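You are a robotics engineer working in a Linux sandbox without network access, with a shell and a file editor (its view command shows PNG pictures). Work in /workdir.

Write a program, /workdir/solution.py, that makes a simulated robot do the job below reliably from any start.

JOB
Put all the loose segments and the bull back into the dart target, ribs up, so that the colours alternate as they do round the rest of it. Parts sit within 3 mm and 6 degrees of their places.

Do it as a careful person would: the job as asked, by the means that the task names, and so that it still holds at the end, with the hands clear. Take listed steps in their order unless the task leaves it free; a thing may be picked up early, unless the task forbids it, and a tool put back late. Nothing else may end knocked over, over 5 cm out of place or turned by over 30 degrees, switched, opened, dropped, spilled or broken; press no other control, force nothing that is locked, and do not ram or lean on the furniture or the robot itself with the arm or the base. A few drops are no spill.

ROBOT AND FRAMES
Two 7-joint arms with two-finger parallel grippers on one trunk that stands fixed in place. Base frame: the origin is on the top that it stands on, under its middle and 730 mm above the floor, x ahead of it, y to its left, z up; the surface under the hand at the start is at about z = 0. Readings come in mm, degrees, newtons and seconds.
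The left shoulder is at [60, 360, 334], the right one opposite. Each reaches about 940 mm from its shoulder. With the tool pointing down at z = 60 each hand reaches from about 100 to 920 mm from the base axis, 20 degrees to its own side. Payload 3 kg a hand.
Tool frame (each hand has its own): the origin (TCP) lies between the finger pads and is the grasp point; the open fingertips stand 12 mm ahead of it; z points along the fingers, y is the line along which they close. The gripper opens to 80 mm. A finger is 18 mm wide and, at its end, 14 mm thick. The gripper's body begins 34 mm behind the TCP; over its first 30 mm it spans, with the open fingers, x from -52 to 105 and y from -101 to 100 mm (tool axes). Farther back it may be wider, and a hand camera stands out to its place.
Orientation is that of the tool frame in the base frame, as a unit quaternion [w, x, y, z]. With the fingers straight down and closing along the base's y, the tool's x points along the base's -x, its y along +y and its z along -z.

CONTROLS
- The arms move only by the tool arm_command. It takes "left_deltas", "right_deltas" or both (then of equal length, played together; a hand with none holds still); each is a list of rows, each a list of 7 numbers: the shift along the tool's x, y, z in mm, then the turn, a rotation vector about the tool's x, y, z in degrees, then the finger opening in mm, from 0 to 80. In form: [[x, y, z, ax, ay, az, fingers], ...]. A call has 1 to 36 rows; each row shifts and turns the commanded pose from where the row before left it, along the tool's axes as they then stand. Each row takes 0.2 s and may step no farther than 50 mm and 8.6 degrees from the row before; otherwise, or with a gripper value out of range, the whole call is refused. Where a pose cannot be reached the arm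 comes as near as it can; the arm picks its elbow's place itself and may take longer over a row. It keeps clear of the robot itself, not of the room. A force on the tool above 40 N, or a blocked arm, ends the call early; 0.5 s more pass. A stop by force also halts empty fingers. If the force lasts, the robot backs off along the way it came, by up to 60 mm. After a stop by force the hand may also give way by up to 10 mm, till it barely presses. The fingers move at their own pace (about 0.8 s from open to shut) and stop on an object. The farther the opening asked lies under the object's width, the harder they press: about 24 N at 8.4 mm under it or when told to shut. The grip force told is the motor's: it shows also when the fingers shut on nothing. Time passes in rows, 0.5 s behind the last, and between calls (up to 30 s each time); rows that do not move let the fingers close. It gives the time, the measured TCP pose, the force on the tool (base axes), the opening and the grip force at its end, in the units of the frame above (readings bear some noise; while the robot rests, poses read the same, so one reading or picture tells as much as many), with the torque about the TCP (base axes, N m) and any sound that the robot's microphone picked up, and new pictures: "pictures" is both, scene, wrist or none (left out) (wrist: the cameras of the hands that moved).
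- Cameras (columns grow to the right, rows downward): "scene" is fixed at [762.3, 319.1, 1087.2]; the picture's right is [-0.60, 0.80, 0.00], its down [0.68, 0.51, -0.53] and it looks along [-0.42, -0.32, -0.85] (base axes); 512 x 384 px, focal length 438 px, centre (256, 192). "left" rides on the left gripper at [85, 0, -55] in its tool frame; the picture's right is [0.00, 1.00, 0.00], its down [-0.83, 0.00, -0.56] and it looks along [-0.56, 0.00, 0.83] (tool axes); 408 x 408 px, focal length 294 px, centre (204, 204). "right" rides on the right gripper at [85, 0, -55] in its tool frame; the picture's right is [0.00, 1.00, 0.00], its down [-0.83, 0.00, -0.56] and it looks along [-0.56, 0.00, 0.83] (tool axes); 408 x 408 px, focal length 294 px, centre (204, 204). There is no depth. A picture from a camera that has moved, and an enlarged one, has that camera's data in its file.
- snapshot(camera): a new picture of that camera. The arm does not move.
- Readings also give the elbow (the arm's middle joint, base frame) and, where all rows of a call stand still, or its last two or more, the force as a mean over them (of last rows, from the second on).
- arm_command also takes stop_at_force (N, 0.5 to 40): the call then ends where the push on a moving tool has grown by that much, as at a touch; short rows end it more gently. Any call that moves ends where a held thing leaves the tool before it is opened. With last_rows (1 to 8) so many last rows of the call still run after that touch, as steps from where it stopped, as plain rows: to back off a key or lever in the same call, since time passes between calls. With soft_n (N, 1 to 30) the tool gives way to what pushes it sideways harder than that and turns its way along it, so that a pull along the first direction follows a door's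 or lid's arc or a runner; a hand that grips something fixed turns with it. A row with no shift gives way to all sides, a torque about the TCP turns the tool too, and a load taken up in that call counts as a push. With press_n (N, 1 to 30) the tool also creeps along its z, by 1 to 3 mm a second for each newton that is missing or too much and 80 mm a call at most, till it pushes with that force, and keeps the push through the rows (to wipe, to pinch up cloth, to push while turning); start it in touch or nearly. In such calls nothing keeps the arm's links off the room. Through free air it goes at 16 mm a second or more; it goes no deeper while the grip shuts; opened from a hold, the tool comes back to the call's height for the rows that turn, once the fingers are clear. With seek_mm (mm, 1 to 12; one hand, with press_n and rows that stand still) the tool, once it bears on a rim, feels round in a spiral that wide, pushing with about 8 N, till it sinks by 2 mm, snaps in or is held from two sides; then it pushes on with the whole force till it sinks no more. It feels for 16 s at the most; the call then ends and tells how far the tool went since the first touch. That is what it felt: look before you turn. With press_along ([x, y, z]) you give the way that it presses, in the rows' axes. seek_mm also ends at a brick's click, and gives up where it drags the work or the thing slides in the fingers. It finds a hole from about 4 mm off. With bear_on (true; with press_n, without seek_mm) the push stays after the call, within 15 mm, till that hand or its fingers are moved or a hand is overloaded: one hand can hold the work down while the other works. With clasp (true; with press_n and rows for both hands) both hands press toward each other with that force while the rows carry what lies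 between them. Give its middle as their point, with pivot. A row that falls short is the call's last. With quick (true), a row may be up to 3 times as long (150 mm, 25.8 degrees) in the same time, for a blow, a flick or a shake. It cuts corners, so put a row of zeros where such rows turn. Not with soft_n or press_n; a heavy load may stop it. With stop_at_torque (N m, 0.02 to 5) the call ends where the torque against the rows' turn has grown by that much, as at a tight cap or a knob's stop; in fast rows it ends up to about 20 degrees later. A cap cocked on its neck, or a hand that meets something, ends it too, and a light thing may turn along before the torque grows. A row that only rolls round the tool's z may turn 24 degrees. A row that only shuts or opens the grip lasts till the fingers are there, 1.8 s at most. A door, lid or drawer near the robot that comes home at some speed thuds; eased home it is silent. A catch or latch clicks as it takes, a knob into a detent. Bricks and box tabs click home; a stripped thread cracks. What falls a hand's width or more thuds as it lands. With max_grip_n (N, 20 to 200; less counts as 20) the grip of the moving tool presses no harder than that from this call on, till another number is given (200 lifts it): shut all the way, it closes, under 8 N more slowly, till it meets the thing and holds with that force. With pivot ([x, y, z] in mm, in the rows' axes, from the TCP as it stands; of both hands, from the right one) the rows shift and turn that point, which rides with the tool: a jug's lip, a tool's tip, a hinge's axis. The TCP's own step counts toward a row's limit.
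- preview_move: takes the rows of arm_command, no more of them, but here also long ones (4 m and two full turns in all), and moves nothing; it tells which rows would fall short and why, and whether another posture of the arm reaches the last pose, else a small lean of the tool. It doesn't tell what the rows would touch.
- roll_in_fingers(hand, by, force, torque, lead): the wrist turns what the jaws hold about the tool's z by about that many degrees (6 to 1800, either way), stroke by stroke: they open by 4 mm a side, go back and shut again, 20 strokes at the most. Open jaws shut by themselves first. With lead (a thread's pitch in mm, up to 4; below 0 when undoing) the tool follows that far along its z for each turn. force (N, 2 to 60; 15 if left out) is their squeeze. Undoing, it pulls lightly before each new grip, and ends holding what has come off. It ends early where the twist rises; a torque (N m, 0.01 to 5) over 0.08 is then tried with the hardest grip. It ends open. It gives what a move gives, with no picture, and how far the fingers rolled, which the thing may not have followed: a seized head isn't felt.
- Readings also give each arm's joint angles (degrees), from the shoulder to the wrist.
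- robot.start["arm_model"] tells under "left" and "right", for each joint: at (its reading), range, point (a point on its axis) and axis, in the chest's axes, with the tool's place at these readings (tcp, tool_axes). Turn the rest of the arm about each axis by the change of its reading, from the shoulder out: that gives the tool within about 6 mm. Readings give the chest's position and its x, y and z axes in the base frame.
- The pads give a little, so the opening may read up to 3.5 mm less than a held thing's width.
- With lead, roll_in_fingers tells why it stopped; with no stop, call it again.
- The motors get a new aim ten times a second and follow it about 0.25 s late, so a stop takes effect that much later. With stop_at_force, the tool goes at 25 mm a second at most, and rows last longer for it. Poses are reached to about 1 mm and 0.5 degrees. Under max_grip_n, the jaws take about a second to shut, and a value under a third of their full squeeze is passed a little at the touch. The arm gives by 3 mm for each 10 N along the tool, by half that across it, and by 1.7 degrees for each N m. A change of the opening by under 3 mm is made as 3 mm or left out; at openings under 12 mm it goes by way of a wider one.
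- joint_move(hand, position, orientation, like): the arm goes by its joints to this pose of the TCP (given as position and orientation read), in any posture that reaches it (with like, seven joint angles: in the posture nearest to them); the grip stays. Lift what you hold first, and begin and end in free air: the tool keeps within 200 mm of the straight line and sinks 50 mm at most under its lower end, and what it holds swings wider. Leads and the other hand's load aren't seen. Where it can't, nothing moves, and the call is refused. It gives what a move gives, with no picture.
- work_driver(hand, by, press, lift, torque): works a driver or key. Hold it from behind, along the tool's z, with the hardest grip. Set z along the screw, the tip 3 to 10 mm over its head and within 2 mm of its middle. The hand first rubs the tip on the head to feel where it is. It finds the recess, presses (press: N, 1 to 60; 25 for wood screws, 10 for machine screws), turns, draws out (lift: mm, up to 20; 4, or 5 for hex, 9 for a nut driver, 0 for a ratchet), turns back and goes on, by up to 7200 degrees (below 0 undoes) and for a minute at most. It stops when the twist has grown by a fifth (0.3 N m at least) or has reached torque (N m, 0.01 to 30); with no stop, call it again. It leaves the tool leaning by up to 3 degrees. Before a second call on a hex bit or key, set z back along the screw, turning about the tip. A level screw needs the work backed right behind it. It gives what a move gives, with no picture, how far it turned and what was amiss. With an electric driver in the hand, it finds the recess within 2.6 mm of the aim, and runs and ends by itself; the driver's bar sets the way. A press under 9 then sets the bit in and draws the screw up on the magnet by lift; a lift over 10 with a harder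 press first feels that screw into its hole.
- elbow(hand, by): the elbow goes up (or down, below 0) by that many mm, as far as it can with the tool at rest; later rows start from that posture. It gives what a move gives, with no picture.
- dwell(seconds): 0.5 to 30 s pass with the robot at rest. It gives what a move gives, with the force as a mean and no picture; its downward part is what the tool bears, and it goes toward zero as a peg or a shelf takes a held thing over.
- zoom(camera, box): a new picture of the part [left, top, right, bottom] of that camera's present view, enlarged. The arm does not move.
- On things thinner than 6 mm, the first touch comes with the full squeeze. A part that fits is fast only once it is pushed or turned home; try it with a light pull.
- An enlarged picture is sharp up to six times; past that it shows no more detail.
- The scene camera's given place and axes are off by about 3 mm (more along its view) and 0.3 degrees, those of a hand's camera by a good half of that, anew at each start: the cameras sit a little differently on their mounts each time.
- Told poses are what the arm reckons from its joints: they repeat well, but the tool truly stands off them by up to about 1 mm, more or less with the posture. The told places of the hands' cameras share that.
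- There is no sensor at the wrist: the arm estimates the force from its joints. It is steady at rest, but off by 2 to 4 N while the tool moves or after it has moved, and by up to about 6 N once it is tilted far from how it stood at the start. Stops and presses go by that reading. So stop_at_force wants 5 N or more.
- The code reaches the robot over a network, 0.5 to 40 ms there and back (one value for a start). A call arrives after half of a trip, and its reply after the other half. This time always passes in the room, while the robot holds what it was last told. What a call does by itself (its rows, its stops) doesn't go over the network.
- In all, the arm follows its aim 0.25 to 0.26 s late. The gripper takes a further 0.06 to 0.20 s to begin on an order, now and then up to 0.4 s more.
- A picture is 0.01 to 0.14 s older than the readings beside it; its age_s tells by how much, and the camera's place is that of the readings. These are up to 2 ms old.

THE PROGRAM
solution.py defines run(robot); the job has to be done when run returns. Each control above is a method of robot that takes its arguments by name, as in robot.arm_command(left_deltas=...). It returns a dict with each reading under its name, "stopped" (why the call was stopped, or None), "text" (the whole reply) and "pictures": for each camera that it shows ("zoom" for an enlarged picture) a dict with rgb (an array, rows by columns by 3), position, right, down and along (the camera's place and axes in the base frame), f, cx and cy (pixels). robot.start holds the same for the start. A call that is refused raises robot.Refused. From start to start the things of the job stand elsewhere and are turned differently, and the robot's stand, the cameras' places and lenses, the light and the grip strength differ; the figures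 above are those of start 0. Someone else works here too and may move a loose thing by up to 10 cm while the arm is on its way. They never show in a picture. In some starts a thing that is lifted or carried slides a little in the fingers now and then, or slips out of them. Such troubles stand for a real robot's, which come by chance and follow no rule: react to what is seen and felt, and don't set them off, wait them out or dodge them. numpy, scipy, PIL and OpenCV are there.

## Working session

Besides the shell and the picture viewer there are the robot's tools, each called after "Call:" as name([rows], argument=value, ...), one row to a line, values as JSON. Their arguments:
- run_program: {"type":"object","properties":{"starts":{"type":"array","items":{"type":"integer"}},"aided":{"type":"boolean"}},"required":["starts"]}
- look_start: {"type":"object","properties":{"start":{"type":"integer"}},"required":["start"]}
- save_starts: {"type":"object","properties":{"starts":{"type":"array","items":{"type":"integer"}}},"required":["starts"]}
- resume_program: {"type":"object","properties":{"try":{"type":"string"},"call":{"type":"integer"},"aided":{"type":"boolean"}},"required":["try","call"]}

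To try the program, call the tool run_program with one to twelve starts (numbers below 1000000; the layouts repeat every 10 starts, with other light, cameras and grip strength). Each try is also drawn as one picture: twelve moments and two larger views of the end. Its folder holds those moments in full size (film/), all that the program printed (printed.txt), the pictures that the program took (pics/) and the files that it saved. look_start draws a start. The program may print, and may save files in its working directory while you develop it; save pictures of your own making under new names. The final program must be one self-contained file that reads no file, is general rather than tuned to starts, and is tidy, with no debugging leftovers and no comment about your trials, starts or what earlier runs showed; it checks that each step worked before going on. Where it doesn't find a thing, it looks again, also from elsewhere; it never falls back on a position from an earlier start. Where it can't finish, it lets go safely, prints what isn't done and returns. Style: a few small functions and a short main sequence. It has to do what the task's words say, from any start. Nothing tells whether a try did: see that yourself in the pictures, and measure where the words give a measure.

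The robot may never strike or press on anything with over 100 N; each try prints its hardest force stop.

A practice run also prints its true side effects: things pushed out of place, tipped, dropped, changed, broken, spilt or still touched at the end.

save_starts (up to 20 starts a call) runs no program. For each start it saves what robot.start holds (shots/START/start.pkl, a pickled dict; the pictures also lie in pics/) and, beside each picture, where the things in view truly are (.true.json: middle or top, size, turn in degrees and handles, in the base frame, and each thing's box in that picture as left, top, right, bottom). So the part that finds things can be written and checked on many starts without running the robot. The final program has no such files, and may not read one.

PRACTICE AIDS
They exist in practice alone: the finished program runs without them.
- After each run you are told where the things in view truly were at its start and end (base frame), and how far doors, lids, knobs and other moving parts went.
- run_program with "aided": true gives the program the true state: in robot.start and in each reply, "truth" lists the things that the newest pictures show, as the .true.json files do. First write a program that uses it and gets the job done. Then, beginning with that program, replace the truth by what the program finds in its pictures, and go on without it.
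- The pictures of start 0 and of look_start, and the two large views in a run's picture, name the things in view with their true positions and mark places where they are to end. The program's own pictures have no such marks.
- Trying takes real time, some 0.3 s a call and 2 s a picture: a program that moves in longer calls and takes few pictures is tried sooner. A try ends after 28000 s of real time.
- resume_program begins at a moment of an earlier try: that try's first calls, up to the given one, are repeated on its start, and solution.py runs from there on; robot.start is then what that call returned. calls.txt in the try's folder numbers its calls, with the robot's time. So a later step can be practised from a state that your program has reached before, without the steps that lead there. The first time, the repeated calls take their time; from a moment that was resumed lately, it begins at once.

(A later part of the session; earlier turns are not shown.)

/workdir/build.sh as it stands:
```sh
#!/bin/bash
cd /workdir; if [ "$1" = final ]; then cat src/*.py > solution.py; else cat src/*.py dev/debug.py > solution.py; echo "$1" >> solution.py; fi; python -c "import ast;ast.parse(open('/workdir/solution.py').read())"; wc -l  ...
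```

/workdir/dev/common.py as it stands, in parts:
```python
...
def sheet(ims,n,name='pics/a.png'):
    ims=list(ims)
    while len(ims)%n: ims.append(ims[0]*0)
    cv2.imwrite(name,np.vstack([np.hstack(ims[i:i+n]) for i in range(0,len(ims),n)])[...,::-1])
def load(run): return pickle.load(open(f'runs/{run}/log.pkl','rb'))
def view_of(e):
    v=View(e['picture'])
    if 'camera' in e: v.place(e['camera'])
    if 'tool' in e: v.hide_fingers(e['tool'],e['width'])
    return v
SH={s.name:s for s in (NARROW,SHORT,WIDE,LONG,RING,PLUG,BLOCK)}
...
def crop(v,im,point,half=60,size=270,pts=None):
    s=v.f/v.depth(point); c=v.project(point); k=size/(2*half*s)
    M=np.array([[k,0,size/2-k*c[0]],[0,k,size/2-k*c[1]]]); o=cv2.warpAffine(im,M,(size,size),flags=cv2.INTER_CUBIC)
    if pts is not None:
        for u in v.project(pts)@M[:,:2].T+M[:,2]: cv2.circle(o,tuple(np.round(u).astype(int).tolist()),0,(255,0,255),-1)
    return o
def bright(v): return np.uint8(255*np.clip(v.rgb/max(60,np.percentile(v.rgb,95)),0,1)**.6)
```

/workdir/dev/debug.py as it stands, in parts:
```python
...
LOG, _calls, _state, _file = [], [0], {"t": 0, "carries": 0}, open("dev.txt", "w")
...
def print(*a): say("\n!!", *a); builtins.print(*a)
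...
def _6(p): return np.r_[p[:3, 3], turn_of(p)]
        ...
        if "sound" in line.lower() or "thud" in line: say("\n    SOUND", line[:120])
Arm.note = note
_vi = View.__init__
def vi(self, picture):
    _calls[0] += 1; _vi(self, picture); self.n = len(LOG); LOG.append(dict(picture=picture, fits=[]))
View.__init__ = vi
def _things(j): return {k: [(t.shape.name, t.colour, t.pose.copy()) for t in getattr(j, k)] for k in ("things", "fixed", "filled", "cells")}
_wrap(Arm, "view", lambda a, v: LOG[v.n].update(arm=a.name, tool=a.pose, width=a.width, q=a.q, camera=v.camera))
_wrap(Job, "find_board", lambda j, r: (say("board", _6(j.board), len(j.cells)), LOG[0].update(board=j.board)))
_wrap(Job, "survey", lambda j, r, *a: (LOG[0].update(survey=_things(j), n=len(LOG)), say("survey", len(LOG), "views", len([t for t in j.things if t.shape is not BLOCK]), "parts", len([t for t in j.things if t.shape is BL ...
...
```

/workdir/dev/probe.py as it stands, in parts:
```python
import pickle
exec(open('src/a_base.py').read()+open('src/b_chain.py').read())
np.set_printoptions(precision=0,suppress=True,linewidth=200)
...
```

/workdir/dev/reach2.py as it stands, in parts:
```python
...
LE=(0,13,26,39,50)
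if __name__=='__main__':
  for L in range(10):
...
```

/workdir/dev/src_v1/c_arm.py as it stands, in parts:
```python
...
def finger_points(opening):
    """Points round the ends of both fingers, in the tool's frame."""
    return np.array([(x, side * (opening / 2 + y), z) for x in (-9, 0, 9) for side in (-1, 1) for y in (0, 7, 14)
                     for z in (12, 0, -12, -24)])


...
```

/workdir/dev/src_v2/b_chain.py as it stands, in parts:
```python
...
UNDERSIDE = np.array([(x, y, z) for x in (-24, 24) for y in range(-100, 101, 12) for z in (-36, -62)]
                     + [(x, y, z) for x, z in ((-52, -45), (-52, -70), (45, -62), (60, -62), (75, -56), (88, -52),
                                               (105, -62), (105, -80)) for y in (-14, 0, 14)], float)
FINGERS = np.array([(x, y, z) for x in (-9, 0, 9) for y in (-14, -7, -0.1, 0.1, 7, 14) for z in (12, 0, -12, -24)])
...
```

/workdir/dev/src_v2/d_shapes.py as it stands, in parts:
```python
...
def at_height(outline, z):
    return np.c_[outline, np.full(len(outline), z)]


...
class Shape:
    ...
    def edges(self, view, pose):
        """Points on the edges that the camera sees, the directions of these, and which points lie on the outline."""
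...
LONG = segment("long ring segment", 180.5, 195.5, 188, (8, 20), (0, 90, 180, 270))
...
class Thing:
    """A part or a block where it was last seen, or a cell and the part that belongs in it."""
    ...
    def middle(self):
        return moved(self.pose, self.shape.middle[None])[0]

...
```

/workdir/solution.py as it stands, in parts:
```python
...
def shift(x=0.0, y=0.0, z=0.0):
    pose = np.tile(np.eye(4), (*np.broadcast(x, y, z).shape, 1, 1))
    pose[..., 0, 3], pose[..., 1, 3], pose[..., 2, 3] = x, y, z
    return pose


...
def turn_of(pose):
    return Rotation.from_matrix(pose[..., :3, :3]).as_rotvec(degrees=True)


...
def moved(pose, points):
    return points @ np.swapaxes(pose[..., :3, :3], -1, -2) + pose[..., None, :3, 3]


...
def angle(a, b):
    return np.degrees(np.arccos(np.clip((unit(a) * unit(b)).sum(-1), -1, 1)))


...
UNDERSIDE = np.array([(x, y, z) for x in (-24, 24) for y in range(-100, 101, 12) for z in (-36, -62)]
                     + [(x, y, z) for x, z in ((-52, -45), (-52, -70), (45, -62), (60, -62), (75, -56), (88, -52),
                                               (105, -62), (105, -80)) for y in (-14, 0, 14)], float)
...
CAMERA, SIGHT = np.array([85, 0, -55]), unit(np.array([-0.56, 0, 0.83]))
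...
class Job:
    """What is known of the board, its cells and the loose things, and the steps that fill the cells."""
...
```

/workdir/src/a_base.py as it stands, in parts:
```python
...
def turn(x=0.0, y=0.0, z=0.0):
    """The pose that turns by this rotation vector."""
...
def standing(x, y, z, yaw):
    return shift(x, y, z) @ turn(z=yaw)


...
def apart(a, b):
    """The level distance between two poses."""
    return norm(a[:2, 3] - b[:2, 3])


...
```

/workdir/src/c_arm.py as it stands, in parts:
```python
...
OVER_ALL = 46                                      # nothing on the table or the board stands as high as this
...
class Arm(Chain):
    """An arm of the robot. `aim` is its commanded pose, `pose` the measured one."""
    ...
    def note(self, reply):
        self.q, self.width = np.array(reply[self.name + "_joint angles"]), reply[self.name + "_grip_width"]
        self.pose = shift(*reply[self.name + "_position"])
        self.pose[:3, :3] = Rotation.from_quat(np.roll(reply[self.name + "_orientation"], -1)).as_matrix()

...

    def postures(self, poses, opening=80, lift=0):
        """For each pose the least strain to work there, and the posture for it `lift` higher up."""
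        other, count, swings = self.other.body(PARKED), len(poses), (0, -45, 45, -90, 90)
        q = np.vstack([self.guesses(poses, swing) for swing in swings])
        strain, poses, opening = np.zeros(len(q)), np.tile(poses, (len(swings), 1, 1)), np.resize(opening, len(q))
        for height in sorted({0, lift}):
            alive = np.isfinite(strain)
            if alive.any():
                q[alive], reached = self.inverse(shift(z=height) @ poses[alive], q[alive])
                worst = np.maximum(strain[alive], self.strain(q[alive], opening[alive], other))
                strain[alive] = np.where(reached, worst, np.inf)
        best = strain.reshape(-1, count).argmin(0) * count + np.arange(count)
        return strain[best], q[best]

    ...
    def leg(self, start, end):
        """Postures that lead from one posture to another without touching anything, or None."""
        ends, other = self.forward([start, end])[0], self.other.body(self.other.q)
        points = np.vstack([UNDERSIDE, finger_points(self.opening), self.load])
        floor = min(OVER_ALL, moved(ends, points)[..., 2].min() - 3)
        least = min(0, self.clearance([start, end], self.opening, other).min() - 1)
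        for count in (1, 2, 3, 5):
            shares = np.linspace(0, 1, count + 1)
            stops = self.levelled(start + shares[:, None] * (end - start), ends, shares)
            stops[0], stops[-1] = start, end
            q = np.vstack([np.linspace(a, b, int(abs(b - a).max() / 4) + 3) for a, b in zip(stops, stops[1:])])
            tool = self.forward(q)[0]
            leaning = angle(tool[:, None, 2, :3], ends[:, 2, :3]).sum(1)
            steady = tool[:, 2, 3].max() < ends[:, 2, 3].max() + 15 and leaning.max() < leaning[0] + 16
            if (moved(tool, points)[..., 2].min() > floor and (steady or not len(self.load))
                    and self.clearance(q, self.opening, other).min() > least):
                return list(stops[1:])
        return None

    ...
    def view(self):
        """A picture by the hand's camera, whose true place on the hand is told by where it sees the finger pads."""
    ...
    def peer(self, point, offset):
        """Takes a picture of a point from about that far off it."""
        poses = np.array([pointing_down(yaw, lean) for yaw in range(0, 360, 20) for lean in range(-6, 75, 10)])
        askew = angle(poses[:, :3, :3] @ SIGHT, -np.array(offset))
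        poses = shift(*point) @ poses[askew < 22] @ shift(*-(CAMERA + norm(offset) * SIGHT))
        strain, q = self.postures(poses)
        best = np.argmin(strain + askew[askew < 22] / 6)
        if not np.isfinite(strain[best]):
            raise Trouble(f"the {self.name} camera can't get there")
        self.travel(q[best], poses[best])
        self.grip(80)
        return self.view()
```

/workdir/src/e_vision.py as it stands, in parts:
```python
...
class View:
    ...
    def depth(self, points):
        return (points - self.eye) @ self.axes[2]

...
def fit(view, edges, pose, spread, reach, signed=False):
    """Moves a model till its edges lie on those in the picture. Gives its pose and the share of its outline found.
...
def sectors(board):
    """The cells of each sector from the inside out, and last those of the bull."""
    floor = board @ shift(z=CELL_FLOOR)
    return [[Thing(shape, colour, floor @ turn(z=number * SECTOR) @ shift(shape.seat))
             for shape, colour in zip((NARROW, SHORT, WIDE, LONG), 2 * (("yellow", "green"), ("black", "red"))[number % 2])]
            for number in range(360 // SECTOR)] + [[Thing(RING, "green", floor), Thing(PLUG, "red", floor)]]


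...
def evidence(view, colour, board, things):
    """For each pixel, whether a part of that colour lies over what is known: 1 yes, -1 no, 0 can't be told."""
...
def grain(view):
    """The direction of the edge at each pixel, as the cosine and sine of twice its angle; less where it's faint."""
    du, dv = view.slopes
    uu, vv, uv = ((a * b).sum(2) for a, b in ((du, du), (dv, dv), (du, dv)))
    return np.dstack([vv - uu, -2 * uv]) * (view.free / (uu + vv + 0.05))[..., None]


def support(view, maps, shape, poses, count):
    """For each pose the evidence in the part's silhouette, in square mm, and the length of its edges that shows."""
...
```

```bash
cd /workdir; python - <<'E'
def sub(f,a,b):
    s=open(f).read(); assert s.count(a)==1,(f,a,s.count(a)); open(f,'w').write(s.replace(a,b))
sub('src/c_arm.py','''        askew = angle(poses[:, :3, :3] @ SIGHT, -np.array(offset))
        poses = shift(*point) @ poses[askew < 22] @ shift(*-(CAMERA + norm(offset) * SIGHT))
        strain, q = self.postures(poses)
        best = np.argmin(strain + askew[askew < 22] / 6)
''','''        poses = shift(*point) @ poses @ shift(*-(CAMERA + norm(offset) * SIGHT))
        askew = angle(poses[:, :3, :3] @ SIGHT, -np.array(offset))
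        fitting = (askew < 22) & (self.lowest(poses) > OVER_ALL + 30)
        poses = poses[fitting]
        strain, q = self.postures(poses)
        best = np.argmin(strain + askew[fitting] / 6)
''')
sub('src/c_arm.py','''        points = np.vstack([UNDERSIDE, finger_points(self.opening), self.load])
        floor = min(OVER_ALL, moved(ends, points)[..., 2].min() - 3)
''','''        low = self.lowest(ends).min()
        floor = min(low - 3, (low + OVER_ALL) / 2)
''')
sub('src/c_arm.py','''            if (moved(tool, points)[..., 2].min() > floor and''','''            if (self.lowest(tool).min() > floor and''')
sub('src/c_arm.py','''    def postures(self''','''    def lowest(self, tools):
        """The height of the lowest point of the hand and its load at these poses."""
        return moved(tools, np.vstack([UNDERSIDE, finger_points(self.opening), self.load]))[..., 2].min(-1)

    def postures(self''')
sub('dev/debug.py','''Arm.note = note
''','''Arm.note = note
_call, _cf = Arm.call, open("calls_dev.txt", "w")
def call(self, control, goal, **k):
    try: return _call(self, control, goal, **k)
    finally:
        r = self.reply; builtins.print(_calls[0], round(r["time"], 1), self.name[0], control, {a: b for a, b in k.items() if a in ("stop_at_force", "seek_mm")}, "goal", _6(goal), "miss", (self.pose - goal)[:3, 3], round(norm(turn_of(inv(goal) @ self.pose)), 1), "q", self.q, "F", r[self.name + "_force"], "w", self.width, (r["stopped"] or "")[:70], file=_cf, flush=True)
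Arm.call = call
''')
E
cat src/*.py > solution.py; cat >> solution.py <<'E'
def run(robot):
    np.set_printoptions(precision=1,suppress=True)
    j=Job(robot); arm=j.arms[0]; arm.opening=47
    goal=shift(z=-48)@arm.pose; print(goal)
    for _ in range(3):
        way=inv(arm.aim)@goal; n=int(norm(way[:3,3])/3)+1
        r=robot.arm_command(left_deltas=[[*(way[:3,3]/n),0,0,0,47]]*n,stop_at_force=5,pictures='both'); arm.note(r); arm.aim=arm.pose
        print(r['text'][:700])
    robot.zoom(camera='scene',box=[150,120,290,225])
E
```

```text
(no output)
```

Call:
resume_program(try="022_start28", call=576)

```text
start 28: the program ran to its end; ended at 924 s after 4 calls; force stops 0; side effects: dart double7 is still touched; picture: runs/023_start28/film.png
truly, at the start (base frame, mm): narrow segment middle [246.0, 267.0, 13.0], turned -92.0 degrees; short ring segment middle [434.0, -577.0, 13.0], turned -100.0 degrees; wide segment middle [98.0, 238.0, 13.0], turned -66.0 degrees; long ring segment middle [287.0, 207.0, 13.0], turned -23.0 degrees; narrow segment middle [308.0, -424.0, 13.0], turned 81.0 degrees; short ring segment middle [178.0, -285.0, 13.0], turned -35.0 degrees; wide segment middle [466.0, -383.0, 13.0], turned 47.0 degrees; long ring segment middle [145.0, -445.0, 13.0], turned -8.0 degrees; narrow segment middle [413.0, 203.0, 13.0], turned -144.0 degrees; short ring segment middle [414.0, 286.0, 13.0], turned -82.0 degrees; wide segment middle [366.0, -545.0, 13.0], turned 9.0 degrees; long ring segment middle [238.0, -353.0, 13.0], turned 40.0 degrees; narrow segment middle [275.0, 405.0, 13.0], turned -105.0 degrees; short ring segment middle [99.0, 56.0, 13.0], turned 79.0 degrees; wide segment middle [185.0, -542.0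, 13.0], turned 140.0 degrees; long ring segment middle [499.0, 266.0, 13.0], turned -28.0 degrees
truly, at the end (base frame, mm): narrow segment middle [336.0, -101.0, 21.0], turned 99.0 degrees; short ring segment middle [298.0, -38.0, 21.0], turned 64.0 degrees; narrow segment middle [342.0, -120.0, 21.0], turned 117.0 degrees; short ring segment middle [178.0, -285.0, 13.0], turned -35.0 degrees; wide segment middle [251.0, -67.0, 21.0], turned 81.0 degrees; narrow segment middle [343.0, -61.0, 21.0], turned 63.0 degrees; wide segment middle [266.0, -22.0, 21.0], turned 63.0 degrees; narrow segment middle [337.0, -80.0, 21.0], turned 81.0 degrees; short ring segment middle [298.0, -142.0, 21.0], turned 117.0 degrees; bull ring middle [400.0, -90.0, 21.0], turned 43.0 degrees; bull plug middle [401.0, -90.0, 26.0], turned -143.0 degrees
[[   0.5    0.8   -0.2  182.1]
 [   0.8   -0.6   -0.3 -278.6]
 [  -0.4    0.    -0.9   15.5]
 [   0.     0.     0.     1. ]]
time: 922.0
left_position: [181.3, -278.9, 23.3]
left_orientation: [0.086, 0.873, 0.45, -0.167]
left_force: [0.2, -0.6, 0.8]
left_moment: [0.16, 0.13, -0.02]
left_grip_width: 46.9
left_finger_force: 0.1
left_joint angles: [43.4, 50.3, 32.3, 110.9, -22.1, 13.9, -41.3]
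left_elbow: [239.1, 130.0, 482.1]
right_position: [358.7, -580.2, 425.2]
right_orientation: [0.0, 0.191, 0.982, 0.002]
right_force: [-0.3, -1.5, 0.2]
right_moment: [0.31, -0.22, -0.04]
right_grip_width: 21.1
right_finger_force: 0.1
right_joint angles: [27.3, -54.4, -44.6, 135.0, -34.6, 89.7, 19.5]
right_elbow: [-110.9, -514.1, 566.0]
left joints allow a turn about the tool's z of: [60.0, -20.0]
chest position: [-0.1, -0.1, 334.0
time: 923.1
left_position: [181.5, -279.0, 23.2]
left_orientation: [0.086, 0.873, 0.45, -0.167]
left_force: [0.2, -1.2, 0.7]
left_moment: [0.21, 0.01, -0.01]
left_grip_width: 46.9
left_finger_force: 0.0
left_joint angles: [43.5, 50.4, 32.3, 110.8, -22.2, 14.0, -41.2]
left_elbow: [238.0, 130.0, 482.2]
right_position: [358.7, -580.2, 425.2]
right_orientation: [0.0, 0.191, 0.982, 0.002]
right_force: [-0.4, -1.6, 0.1]
right_moment: [0.32, -0.22, -0.04]
right_grip_width: 21.1
right_finger_force: 0.0
right_joint angles: [27.3, -54.4, -44.6, 135.0, -34.6, 89.7, 19.5]
right_elbow: [-110.9, -514.1, 566.0]
left joints allow a turn about the tool's z of: [60.0, -20.0]
chest position: [-0.1, -0.1, 334.0
time: 924.2
left_position: [181.9, -278.3, 23.1]
left_orientation: [0.085, 0.873, 0.45, -0.167]
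left_force: [-0.8, 0.7, 1.3]
left_moment: [0.16, -0.17, 0.06]
left_grip_width: 46.9
left_finger_force: 0.1
left_joint angles: [43.4, 50.3, 32.3, 110.9, -22.2, 14.0, -41.2]
left_elbow: [238.9, 130.0, 482.0]
right_position: [358.7, -580.2, 425.2]
right_orientation: [0.0, 0.191, 0.982, 0.002]
right_force: [-0.3, -1.5, 0.2]
right_moment: [0.31, -0.24, -0.04]
right_grip_width: 21.1
right_finger_force: 0.1
right_joint angles: [27.3, -54.4, -44.6, 135.0, -34.6, 89.7, 19.5]
right_elbow: [-110.9, -514.1, 566.0]
left joints allow a turn about the tool's z of: [60.0, -20.0]
chest position: [-0.1, -0.1, 334.0
```

```bash
cd /workdir; ls runs/023_start28/pics; cat > dev/t.py <<'E'
exec(open('dev/common.py').read())
T=shift(181.5,-279,23.2); T[:3,:3]=Rotation.from_quat([0.873,0.45,-0.167,0.086]).as_matrix()
board=standing(400,-90,0,9)
for sec in sectors(board):
    for c in sec:
        if c.shape is LONG and norm(c.middle[:2]-[240,-195])<60:
            print(c); print(moved(inv(T)@c.pose,at_height(c.shape.handle,26)))
E
python dev/t.py
```

```text
631_left.json
631_left.png
631_scene.json
631_scene.png
632_left.json
632_left.png
632_scene.json
632_scene.png
633_left.json
633_left.png
633_scene.json
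633_scene.png
634_zoom.json
634_zoom.png
red long ring segment at 232, -175
[[102.98 -29.32 -52.5 ]
 [ 94.38 -11.59 -49.09]
 [100.97  -7.89 -51.71]
 [109.57 -25.62 -55.12]]
green long ring segment at 267, -223
[[ 82.47  26.64 -44.37]
 [ 79.39  46.36 -43.15]
 [ 86.72  47.69 -46.06]
 [ 89.8   27.96 -47.28]]
```

```bash
cd /workdir; python - <<'E'
def sub(f,a,b):
    s=open(f).read(); assert s.count(a)==1,(f,a,s.count(a)); open(f,'w').write(s.replace(a,b))
sub('src/b_chain.py','''(75, -56), (88, -52),
                                               (105, -62), (105, -80))''','''(75, -58), (86, -53),
                                               (96, -47), (105, -62), (105, -80))''')
E
cat > dev/t.py <<'E'
exec(open('dev/common.py').read())
ims=[]
for run,idx in (('022_start26',[55,56]),('022_start28',[24,25,26,27])):
    LOG=load(run)
    for i in idx:
        e=LOG[i]; v=view_of(e)
        if 'held' in e:
            n,h0,h=e['held']; pose=e['tool']@h; pts=moved(pose,SH[n].edges(v,pose)[0])
        else: pts=None
        ims.append(crop(v,bright(v),moved(e['tool'],np.array([[0,0,10.]]))[0],50,420,pts))
sheet(ims,3)
E
python dev/t.py; grep -n "v23 t199" runs/022_start28/dev.txt | cut -c 120-
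```

```text
.1] .75 .18 .26 .15 T0.3 w23.1 | P [-0.4  1.8 -0.8 -0.5  0.1  0.1] | P [ 0.  -1.7 -2.3  3.4 -2.2 -2.4] | B [-1.   1.   0.6] 0.75 T13.8 SEEK [ 0.8 -1.1 10.3] | P [ 1.3 -0.1  0.4 -0.1 -0.7  1.4] | B [-1.   1.5  0.4] 0.74 T11.4 SEEK [ 2.2 -6.9  7.5] | P [ -1.1  -9.2   5.1 -11.4  -1.4  -3. ] | B [-0.9  1.5  0.4] 0.77 T22.6
```

View /workdir/pics/a.png

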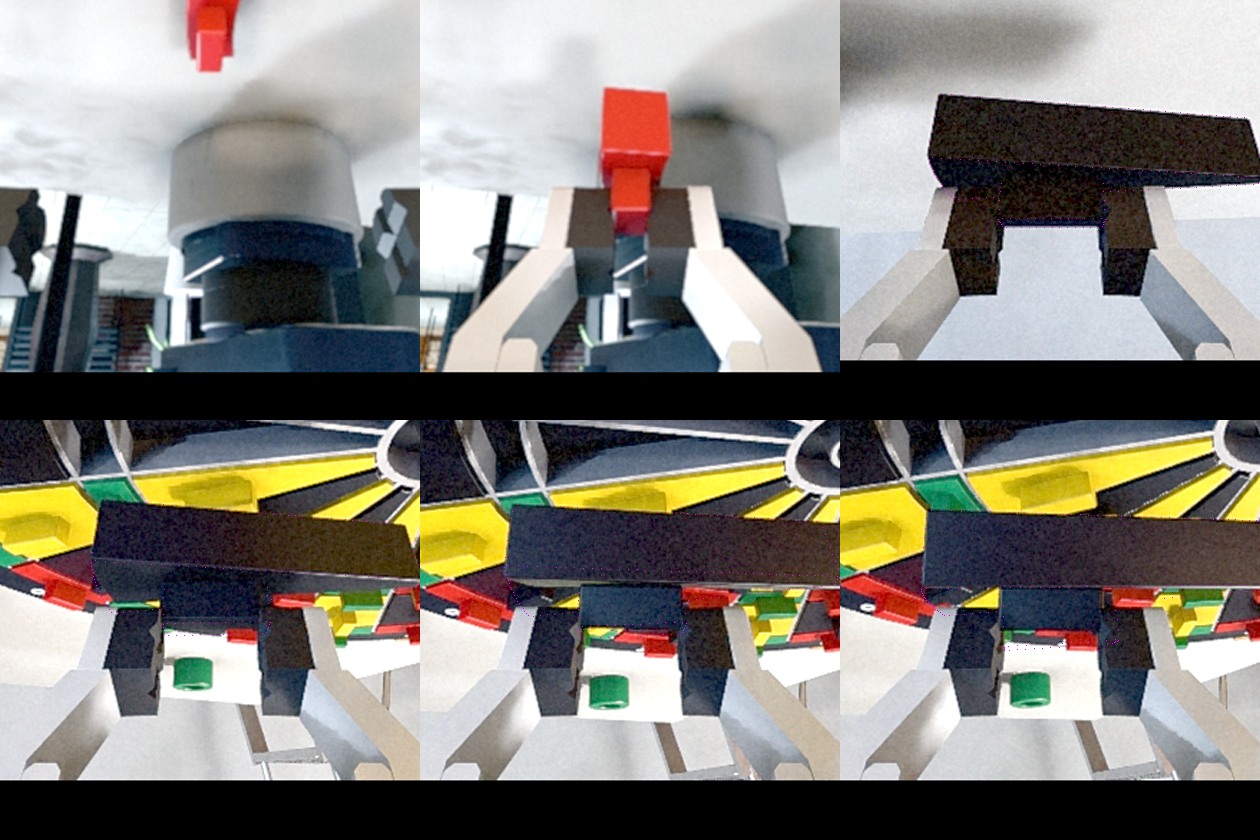

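```bash
cd /workdir; ls -d runs/*/log.pkl | tr '\n' ' '; cat > dev/t.py <<'E'
exec(open('dev/common.py').read())
C=[]
for f in sorted(glob.glob('runs/*/log.pkl')):
    try: LOG=pickle.load(open(f,'rb'))
    except Exception as e: print(f,e); continue
    n=0
    for i,e in enumerate(LOG):
        if 'held' in e and 'tool' in e:
            e={k:e[k] for k in ('picture','held','tool','width','camera','arm')}; e['id']=(f[5:-8],i); C.append(e); n+=1
    print(f,n)
pickle.dump(C,open('dev/held.pkl','wb'))
for e in C:
    n,a,b=e['held']; d=b@inv(a)
    s=np.r_[(b-a)[:3,3],turn_of(d)]
    if norm(s[:3])>3.2 or norm(s[3:])>3: print(e['id'],n,s)
E
python dev/t.py
```

```text
runs/012_start0/log.pkl runs/014_start1/log.pkl runs/014_start2/log.pkl runs/014_start3/log.pkl runs/014_start4/log.pkl runs/014_start5/log.pkl runs/017_start22/log.pkl runs/017_start27/log.pkl runs/017_start28/log.pkl runs/017_start29/log.pkl runs/018_start22/log.pkl runs/018_start27/log.pkl runs/019_start20/log.pkl runs/019_start21/log.pkl runs/019_start23/log.pkl runs/019_start24/log.pkl runs/019_start25/log.pkl runs/019_start28/log.pkl runs/019_start29/log.pkl runs/020_start20/log.pkl runs/020_start21/log.pkl runs/022_start26/log.pkl runs/022_start28/log.pkl runs/012_start0/log.pkl 0
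runs/014_start1/log.pkl 0
runs/014_start2/log.pkl 0
runs/014_start3/log.pkl 0
runs/014_start4/log.pkl 0
runs/014_start5/log.pkl 0
runs/017_start22/log.pkl 0
runs/017_start27/log.pkl 0
runs/017_start28/log.pkl 0
runs/017_start29/log.pkl 0
runs/018_start22/log.pkl 0
runs/018_start27/log.pkl 0
runs/019_start20/log.pkl 0
runs/019_start21/log.pkl 0
runs/019_start23/log.pkl 0
runs/019_start24/log.pkl 0
runs/019_start25/log.pkl 0
runs/019_start28/log.pkl 0
runs/019_start29/log.pkl 0
runs/020_start20/log.pkl 40
runs/020_start21/log.pkl 36
runs/022_start26/log.pkl 36
runs/022_start28/log.pkl 40
('020_start21', 230) short ring segment [-2.59  0.82  1.86 -1.18 -0.54 -2.81]
('022_start28', 25) narrow segment [ 2.46 -0.    1.5   2.96 -3.37  1.41]
('022_start28', 27) narrow segment [ 7.11  1.48 -7.67  2.25 11.2   3.04]
```

```bash
cd /workdir; cat > dev/t.py <<'E'
exec(open('dev/common.py').read())
C=pickle.load(open('dev/held.pkl','rb'))[:152]
for f in sorted(glob.glob('runs/*/log.pkl')):
    LOG=pickle.load(open(f,'rb')); n=0
    if not isinstance(LOG,list) or not isinstance(LOG[0],dict) or f[5:8]>='020': continue
    for i,e in enumerate(LOG):
        F=[x for x in e.get('fits',[]) if x[0] in SH]
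        if F and 'tool' in e and e['width']<60 and 'camera' in e:
            x=F[0]; e={k:e[k] for k in ('picture','tool','width','camera','arm')}; e['held']=(x[0],inv(e['tool'])@x[1],inv(e['tool'])@x[2]); e['id']=(f[5:-8],i); C.append(e); n+=1
    print(f[5:-8],n,end='; ')
pickle.dump(C,open('dev/held.pkl','wb'))
print(len(C))
for e in C:
    n,a,b=e['held']; d=b@inv(a)
    s=np.r_[(b-a)[:3,3],turn_of(d)]
    if norm(s[:3])>3.2 or norm(s[3:])>3: print(e['id'],n,s)
E
python dev/t.py
```

```text
012_start0 0; 014_start1 43; 014_start2 41; 014_start3 42; 014_start4 42; 014_start5 36; 017_start22 0; 017_start27 0; 017_start28 0; 017_start29 0; 018_start22 37; 018_start27 36; 019_start20 6; 019_start21 8; 019_start23 36; 019_start24 36; 019_start25 5; 019_start28 6; 019_start29 12; 538
('020_start21', 230) short ring segment [-2.59  0.82  1.86 -1.18 -0.54 -2.81]
('022_start28', 25) narrow segment [ 2.46 -0.    1.5   2.96 -3.37  1.41]
('022_start28', 27) narrow segment [ 7.11  1.48 -7.67  2.25 11.2   3.04]
```

```bash
cd /workdir; cat > dev/heldtest.py <<'E'
exec(open('dev/common.py').read())
C=pickle.load(open('dev/held.pkl','rb'))
def in_hand2(view, tool, shape, held, dbg=False):
    def edges(view, pose):
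        points, directions, outer = shape.edges(view, pose @ held)
        return moved(held, points), directions @ held[:3, :3].T, outer
    fits=[fit(view, edges, tool, (1, 0.7, 1, 0.7, 1, 1.4), 1.5)]
    for x,z,a in STARTS:
        fits.append(fit(view, edges, tool@shift(x,0,z)@turn(y=a), (3, 0.7, 3, 0.7, 6, 1.4), REACH))
    return [(inv(tool)@p@held,s) for p,s in fits]
STARTS=[(0,0,a) for a in (-20,-10,0,10,20)]; REACH=4
if __name__=='__main__':
  rng=np.random.default_rng(0); out=[]; t0=time.time()
  for e in C[::3]:
    if e['id'] in (('022_start28',25),('022_start28',26),('022_start28',27)): continue
    v=view_of(e); n,a,b=e['held']; sh=SH[n]
    for pert in (0,1):
        P=shift(z=6)@shift(rng.uniform(-4,4),0,rng.uniform(-4,4))@turn(y=rng.uniform(-20,20))@shift(z=-6)
        R=in_hand2(v,e['tool'],sh,inv(P)@b if pert else a)
        err=[norm((moved(p,sh.corners[0])-moved(b,sh.corners[0])),axis=1).max() if not sh.round else norm(moved(p,np.array([[0,0,0],[0,0,20.]]))-moved(b,np.array([[0,0,0],[0,0,20.]])),axis=1).max() for p,s in R]
        out.append((e['id'],n,pert,np.array([s for p,s in R]),np.array(err)))
  print((time.time()-t0)/len(out))
  pickle.dump(out,open('/tmp/ht.pkl','wb'))
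  for bonus in (0,.03,.06,.1):
    for pert in (0,1):
        E=np.array([er[np.argmax(s+bonus*(np.arange(len(s))==0))] for _,n,p,s,er in out if p==pert])
        print(bonus,pert,np.percentile(E,[50,75,90,97,100]), 'oracle',np.percentile([er.min() for _,n,p,s,er in out if p==pert],[50,90,97]))
  print('score0 unperturbed',np.percentile([s[0] for _,n,p,s,er in out if p==0],[0,3,10,50]),'perturbed',np.percentile([s[0] for _,n,p,s,er in out if p==1 and er[0]>3],[50,90,97,100]))
E
time python dev/heldtest.py
```

```text
0.19694430401871324
0 0 [ 0.64  1.28  2.64  5.76 13.96] oracle [0.35 0.9  1.27]
0 1 [ 0.83  1.85  3.84  8.71 31.59] oracle [0.69 2.48 5.68]
0.03 0 [ 0.39  0.97  2.49  5.76 13.96] oracle [0.35 0.9  1.27]
0.03 1 [ 0.86  2.14  4.18  8.71 31.59] oracle [0.69 2.48 5.68]
0.06 0 [ 0.38  0.83  2.44  5.33 13.96] oracle [0.35 0.9  1.27]
0.06 1 [ 0.9   2.12  4.17  7.63 31.59] oracle [0.69 2.48 5.68]
0.1 0 [ 0.37  0.78  1.6   4.55 13.96] oracle [0.35 0.9  1.27]
0.1 1 [ 0.96  2.29  4.25  6.77 31.59] oracle [0.69 2.48 5.68]
score0 unperturbed [0.32 0.59 0.69 0.82] perturbed [0.49 0.72 0.85 0.92]
real	1m12.592s
user	1m11.733s
sys	0m0.685s
```

```bash
cd /workdir; cat > dev/mkheld.py <<'E'
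exec(open('dev/common.py').read())
C=[]
for f in sorted(glob.glob('runs/*/log.pkl')):
    LOG=pickle.load(open(f,'rb'))
    if not isinstance(LOG,list) or not isinstance(LOG[0],dict) or 'survey' not in LOG[0] or 'board' not in LOG[0]: print('skip',f); continue
    board=LOG[0]['board']; A=sum(sectors(board),[]); S=LOG[0]['survey']
    if not isinstance(S,dict): print('skip2',f); continue
    cells=[c for c in A if any(n==c.shape.name and apart(p,c.pose)<2 for n,_,p in S['cells'])]
    mine=[]; pending=[]
    for i,e in enumerate(LOG):
        F=[x for x in e.get('fits',[]) if x[0] in SH]
        if 'held' in e: h=e['held']
        elif F and 'tool' in e and e['width']<60 and 'camera' in e: x=F[0]; h=(x[0],inv(e['tool'])@x[1],inv(e['tool'])@x[2])
        else: continue
        d={k:e[k] for k in ('picture','tool','width','camera','arm')}; d.update(held=h,id=(f[5:-8],i),board=board); P=e['tool']@h[2]
        goal=[c for c in A if c.shape.name==h[0] and apart(c.pose,P)<12]
        d['over']=bool(goal)
        if goal and goal[0] not in cells: cells.append(goal[0])
        d['known']=[(c.shape.name,c.colour,c.pose) for c in A if c not in cells]; pending.append(d)
        if goal:
            for p in pending[-2:]:
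                if p['held'][0]==h[0]: p['colour']=goal[0].colour; C.append(p)
            pending=[]; cells.remove(goal[0])
pickle.dump(C,open('dev/held.pkl','wb')); print(len(C),sum(c['over'] for c in C))
E
python dev/mkheld.py
```

```text
skip runs/012_start0/log.pkl
skip runs/014_start1/log.pkl
skip runs/014_start2/log.pkl
skip runs/014_start3/log.pkl
skip runs/014_start4/log.pkl
skip runs/014_start5/log.pkl
317 160
```

```bash
cd /workdir; cat > dev/heldtest.py <<'E'
exec(open('dev/common.py').read())
C=pickle.load(open('dev/held.pkl','rb'))
X,Z,A=np.mgrid[-7:8:1,-7:8:1,-24:25:3].reshape(3,-1)
SL=shift(X,0,Z+6)@turn(y=A)@shift(z=-6); SIZE=np.sqrt(X*X+Z*Z+(A/3)**2)
def maps_of(view,image,tool,sigma=0.5):
    return [cv2.GaussianBlur(np.float32(im),(0,0),sigma*view.f/view.depth(tool[:3,3])) for im in (image,grain(view))]
def error(sh,p,b):
    pts=np.array([[0,0,0],[0,0,20.]]) if sh.round else sh.corners[0]
    return norm(moved(p,pts)-moved(b,pts),axis=1).max()
def prepare(e):
    v=view_of(e); known=[Thing(SH[n],c,p) for n,c,p in e['known']]
    return v,evidence(v,e['colour'],e['board'],known)
if __name__=='__main__':
  rng=np.random.default_rng(0); out=[]; t0=time.time()
  PAR=[(we,k) for we in (5,10,20) for k in (2,6,15)]
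  for e in C[::2]+C[1::8]:
    if e['id'] in (('022_start28',25),('022_start28',26),('022_start28',27)): continue
    v,im=prepare(e); n,a,b=e['held']; sh=SH[n]; maps=maps_of(v,im,e['tool'])
    for pert in (0,1):
        P=shift(z=6)@shift(rng.uniform(-4,4),0,rng.uniform(-4,4))@turn(y=rng.uniform(-20,20))@shift(z=-6)
        h=inv(P)@b if pert else a
        fill,edges=support(v,maps,sh,e['tool']@SL@h,400); er=[]; cache={}
        for we,k in PAR:
            i=np.argmax(fill+we*edges-k*SIZE)
            if i not in cache:
                p,s=fit(v,sh.edges,e['tool']@SL[i]@h,(.7,.7,.7,.7,.7,1.4),1.4); cache[i]=(error(sh,inv(e['tool'])@p,b),s)
            er.append(cache[i])
        out.append((e['id'],n,e['colour'],e['over'],pert,np.array(er)))
  print((time.time()-t0)/len(out))
  pickle.dump(out,open('/tmp/ht.pkl','wb'))
  for i,par in enumerate(PAR):
    print(par,*[np.percentile([o[5][i,0] for o in out if o[4]==pert and o[3]==over],[50,75,90,97,100]) for over in (0,1) for pert in (0,1)])
E
time python dev/heldtest.py
```

```text
0.218381119863636
(5, 2) [ 0.98  1.66  3.99  9.54 16.45] [ 1.02  2.14  5.57 14.02 20.25] [ 0.76  1.95  6.03 15.36 23.79] [ 0.99  2.25  5.32 19.81 23.55]
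(5, 6) [0.85 1.58 1.97 5.13 8.34] [ 1.02  2.03  3.61 12.56 19.66] [ 0.55  1.28  3.22  9.54 23.79] [ 0.98  2.13  4.23 19.81 23.55]
(5, 15) [0.68 1.14 1.66 3.93 8.34] [ 1.02  1.95  3.17  7.6  16.81] [0.21 0.8  1.82 4.24 9.61] [ 0.96  1.82  3.85 14.85 23.55]
(10, 2) [0.8  1.5  1.76 4.02 6.04] [0.92 1.56 2.19 3.18 7.16] [ 0.77  1.59  4.81 19.69 23.79] [ 0.91  1.64  3.87 21.2  23.89]
(10, 6) [0.8  1.5  1.75 3.55 5.37] [0.93 1.56 2.15 3.18 5.13] [ 0.52  1.17  3.29 14.6  23.79] [ 0.91  1.71  3.88 19.81 23.55]
(10, 15) [0.69 1.37 1.66 2.78 5.37] [0.93 1.56 2.04 3.18 5.13] [ 0.24  0.88  1.9   5.24 23.79] [ 0.91  1.65  2.86 19.81 23.55]
(20, 2) [0.8  1.5  1.75 3.55 5.37] [0.96 1.36 2.3  2.9  5.13] [ 0.8   1.45  3.42 21.71 23.79] [ 0.87  1.46  3.26 21.38 23.55]
(20, 6) [0.8  1.5  1.75 3.19 5.37] [0.94 1.36 2.3  2.9  5.13] [ 0.69  1.4   3.17 20.93 23.79] [ 0.91  1.55  3.15 21.38 23.55]
(20, 15) [0.8  1.3  1.66 2.78 5.37] [0.88 1.36 2.15 2.9  5.13] [ 0.36  1.13  2.29 13.45 23.79] [ 0.89  1.59  3.15 21.38 23.55]
real	1m27.796s
user	2m15.928s
sys	0m6.572s
```

```bash
cd /workdir; cat > dev/t.py <<'E'
__name__='x'
exec(open('dev/heldtest.py').read())
out=pickle.load(open('/tmp/ht.pkl','rb'))
bad=[o for o in out if o[4]==0 and o[5][4,0]>2.6]
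ims=[]
for o in sorted(bad,key=lambda o:-o[5][4,0])[:12]:
    e=[c for c in C if c['id']==o[0]][0]; v,im=prepare(e); n,a,b=e['held']; sh=SH[n]; maps=maps_of(v,im,e['tool'])
    fill,edges=support(v,maps,sh,e['tool']@SL@a,400); i=np.argmax(fill+10*edges-6*SIZE); i0=SIZE.argmin()
    print(o[:4],o[5][4],X[i],Z[i],A[i],fill[[i0,i]],edges[[i0,i]])
    pt=moved(e['tool'],np.array([[0,0,15.]]))[0]; p=e['tool']@SL[i]@a
    ims+=[crop(v,bright(v),pt,45,210),crop(v,np.uint8(np.dstack([im*100+128]*3)),pt,45,210,moved(p,sh.edges(v,p)[0]))]
sheet(ims,6)
E
python dev/t.py
```

```text
(('019_start24', 12), 'wide segment', 'black', True) [23.79  0.6 ] 6 -7 24 [57.11 51.38] [ 76.59 107.96]
(('022_start26', 12), 'wide segment', 'black', True) [22.75  0.62] 6 -7 24 [60.34 60.34] [ 85.54 109.32]
(('019_start23', 12), 'wide segment', 'black', True) [20.21  0.37] 4 -5 24 [49.98 34.39] [105.24 114.88]
(('019_start20', 12), 'wide segment', 'black', True) [18.4   0.38] 4 -5 21 [57.62 17.02] [ 93.   113.06]
(('019_start21', 12), 'wide segment', 'black', True) [18.07  0.58] 5 -6 18 [59.12 61.29] [ 88.41 110.1 ]
(('018_start22', 52), 'bull ring', 'green', True) [9.61 0.4 ] -6 7 3 [1151.14 1435.52] [94.85 80.95]
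(('019_start23', 52), 'bull plug', 'red', True) [6.21 0.67] -6 5 3 [825.41 955.45] [28.4  34.92]
(('022_start28', 66), 'bull plug', 'red', True) [5.95 0.52] -7 4 6 [701.28 822.89] [27.84 27.61]
(('019_start24', 52), 'bull plug', 'red', True) [5.69 0.68] -7 3 21 [ 966.04 1015.23] [34.46 38.82]
(('020_start21', 275), 'bull plug', 'red', True) [5.55 0.62] -7 4 6 [822.09 982.05] [29.03 32.35]
(('019_start23', 51), 'bull plug', 'red', False) [5.37 0.72] -5 4 3 [670.13 774.37] [33.83 42.23]
(('019_start28', 15), 'wide segment', 'yellow', True) [4.91 0.87] -2 6 0 [1329.45 1729.61] [ 34.2 150.5]
```

View /workdir/pics/a.png

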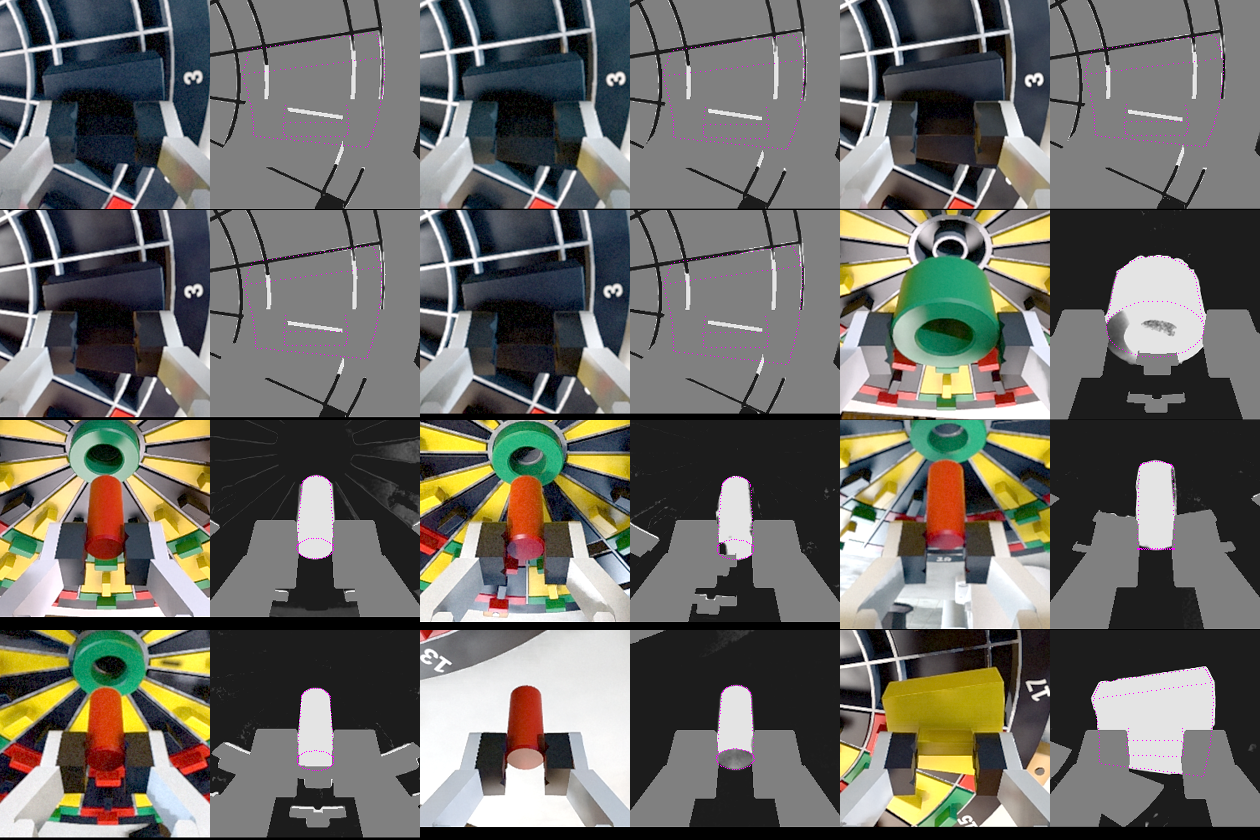

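```bash
cd /workdir; python - <<'E'
s=open('dev/heldtest.py').read()
s=s.replace("PAR=[(we,k) for we in (5,10,20) for k in (2,6,15)]","PAR=[(we,k,d) for we in (10,25) for k in (.015,.025,.035) for d in (0,1)]")
s=s.replace("for we,k in PAR:\n            i=np.argmax(fill+we*edges-k*SIZE)","near=v.depth((e['tool']@h)[:3,3])/v.depth((e['tool']@SL@h)[:,:3,3])\n        for we,k,d in PAR:\n            i=np.argmax((fill*near**(2*d)+we*edges*near**d)*(1-k*SIZE))")
s=s.replace("if e['id'] in (","if e['id'] in (('019_start28',15),")
open('dev/heldtest.py','w').write(s)
E
time python dev/heldtest.py
```

```text
0.20094714845929826
(10, 0.015, 0) [0.54 1.12 1.43 1.92 3.03] [0.86 1.65 2.38 4.15 9.55] [ 0.2   0.83  1.76  3.48 23.79] [ 0.78  1.5   2.37 12.13 23.55]
(10, 0.015, 1) [0.39 0.81 1.39 1.61 3.03] [0.76 1.4  2.26 3.68 9.55] [ 0.16  0.54  1.47  6.6  23.79] [ 0.73  1.33  2.57 18.66 23.55]
(10, 0.025, 0) [0.37 0.68 1.39 1.67 3.03] [0.94 1.73 2.38 3.59 9.55] [0.13 0.35 0.87 2.06 3.13] [ 0.76  1.56  2.25 12.74 23.55]
(10, 0.025, 1) [0.27 0.44 0.86 1.59 2.25] [0.84 1.65 2.35 4.56 9.64] [ 0.12  0.34  0.78  1.63 23.79] [ 0.76  1.36  2.2  12.87 23.55]
(10, 0.035, 0) [0.27 0.54 1.19 1.67 2.25] [1.13 1.79 2.49 3.68 9.55] [0.11 0.31 0.72 1.44 1.86] [ 0.86  1.6   2.42 12.   23.55]
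(10, 0.035, 1) [0.24 0.4  0.72 1.31 1.69] [1.15 1.9  3.03 5.93 9.64] [0.11 0.26 0.6  1.33 1.86] [ 0.76  1.44  2.88 12.62 23.55]
(25, 0.015, 0) [0.54 0.94 1.43 1.92 3.03] [0.76 1.62 2.38 3.54 9.55] [ 0.19  0.74  1.51  4.58 23.79] [ 0.8   1.28  2.24 17.1  23.55]
(25, 0.015, 1) [0.4  0.81 1.39 1.61 3.03] [0.76 1.43 2.27 4.56 9.55] [ 0.19  0.74  1.51  6.6  23.79] [ 0.75  1.49  3.64 21.72 27.29]
(25, 0.025, 0) [0.37 0.68 1.39 1.67 3.03] [0.84 1.77 2.38 3.68 9.55] [0.13 0.37 0.87 1.51 3.13] [ 0.75  1.23  2.2  10.8  23.55]
(25, 0.025, 1) [0.27 0.44 0.86 1.59 2.25] [0.76 1.43 2.35 4.56 9.55] [ 0.12  0.36  0.97  1.79 23.79] [ 0.8   1.32  2.12 16.37 23.55]
(25, 0.035, 0) [0.27 0.54 0.98 1.6  2.25] [0.85 1.77 2.49 3.68 9.55] [0.12 0.34 0.85 1.51 1.86] [ 0.76  1.32  2.13 10.55 23.55]
(25, 0.035, 1) [0.24 0.43 0.86 1.59 2.25] [0.84 1.65 2.49 4.56 9.64] [0.11 0.31 0.74 1.51 1.86] [ 0.76  1.44  2.93 13.01 23.55]
real	1m20.346s
user	2m6.301s
sys	0m6.290s
```

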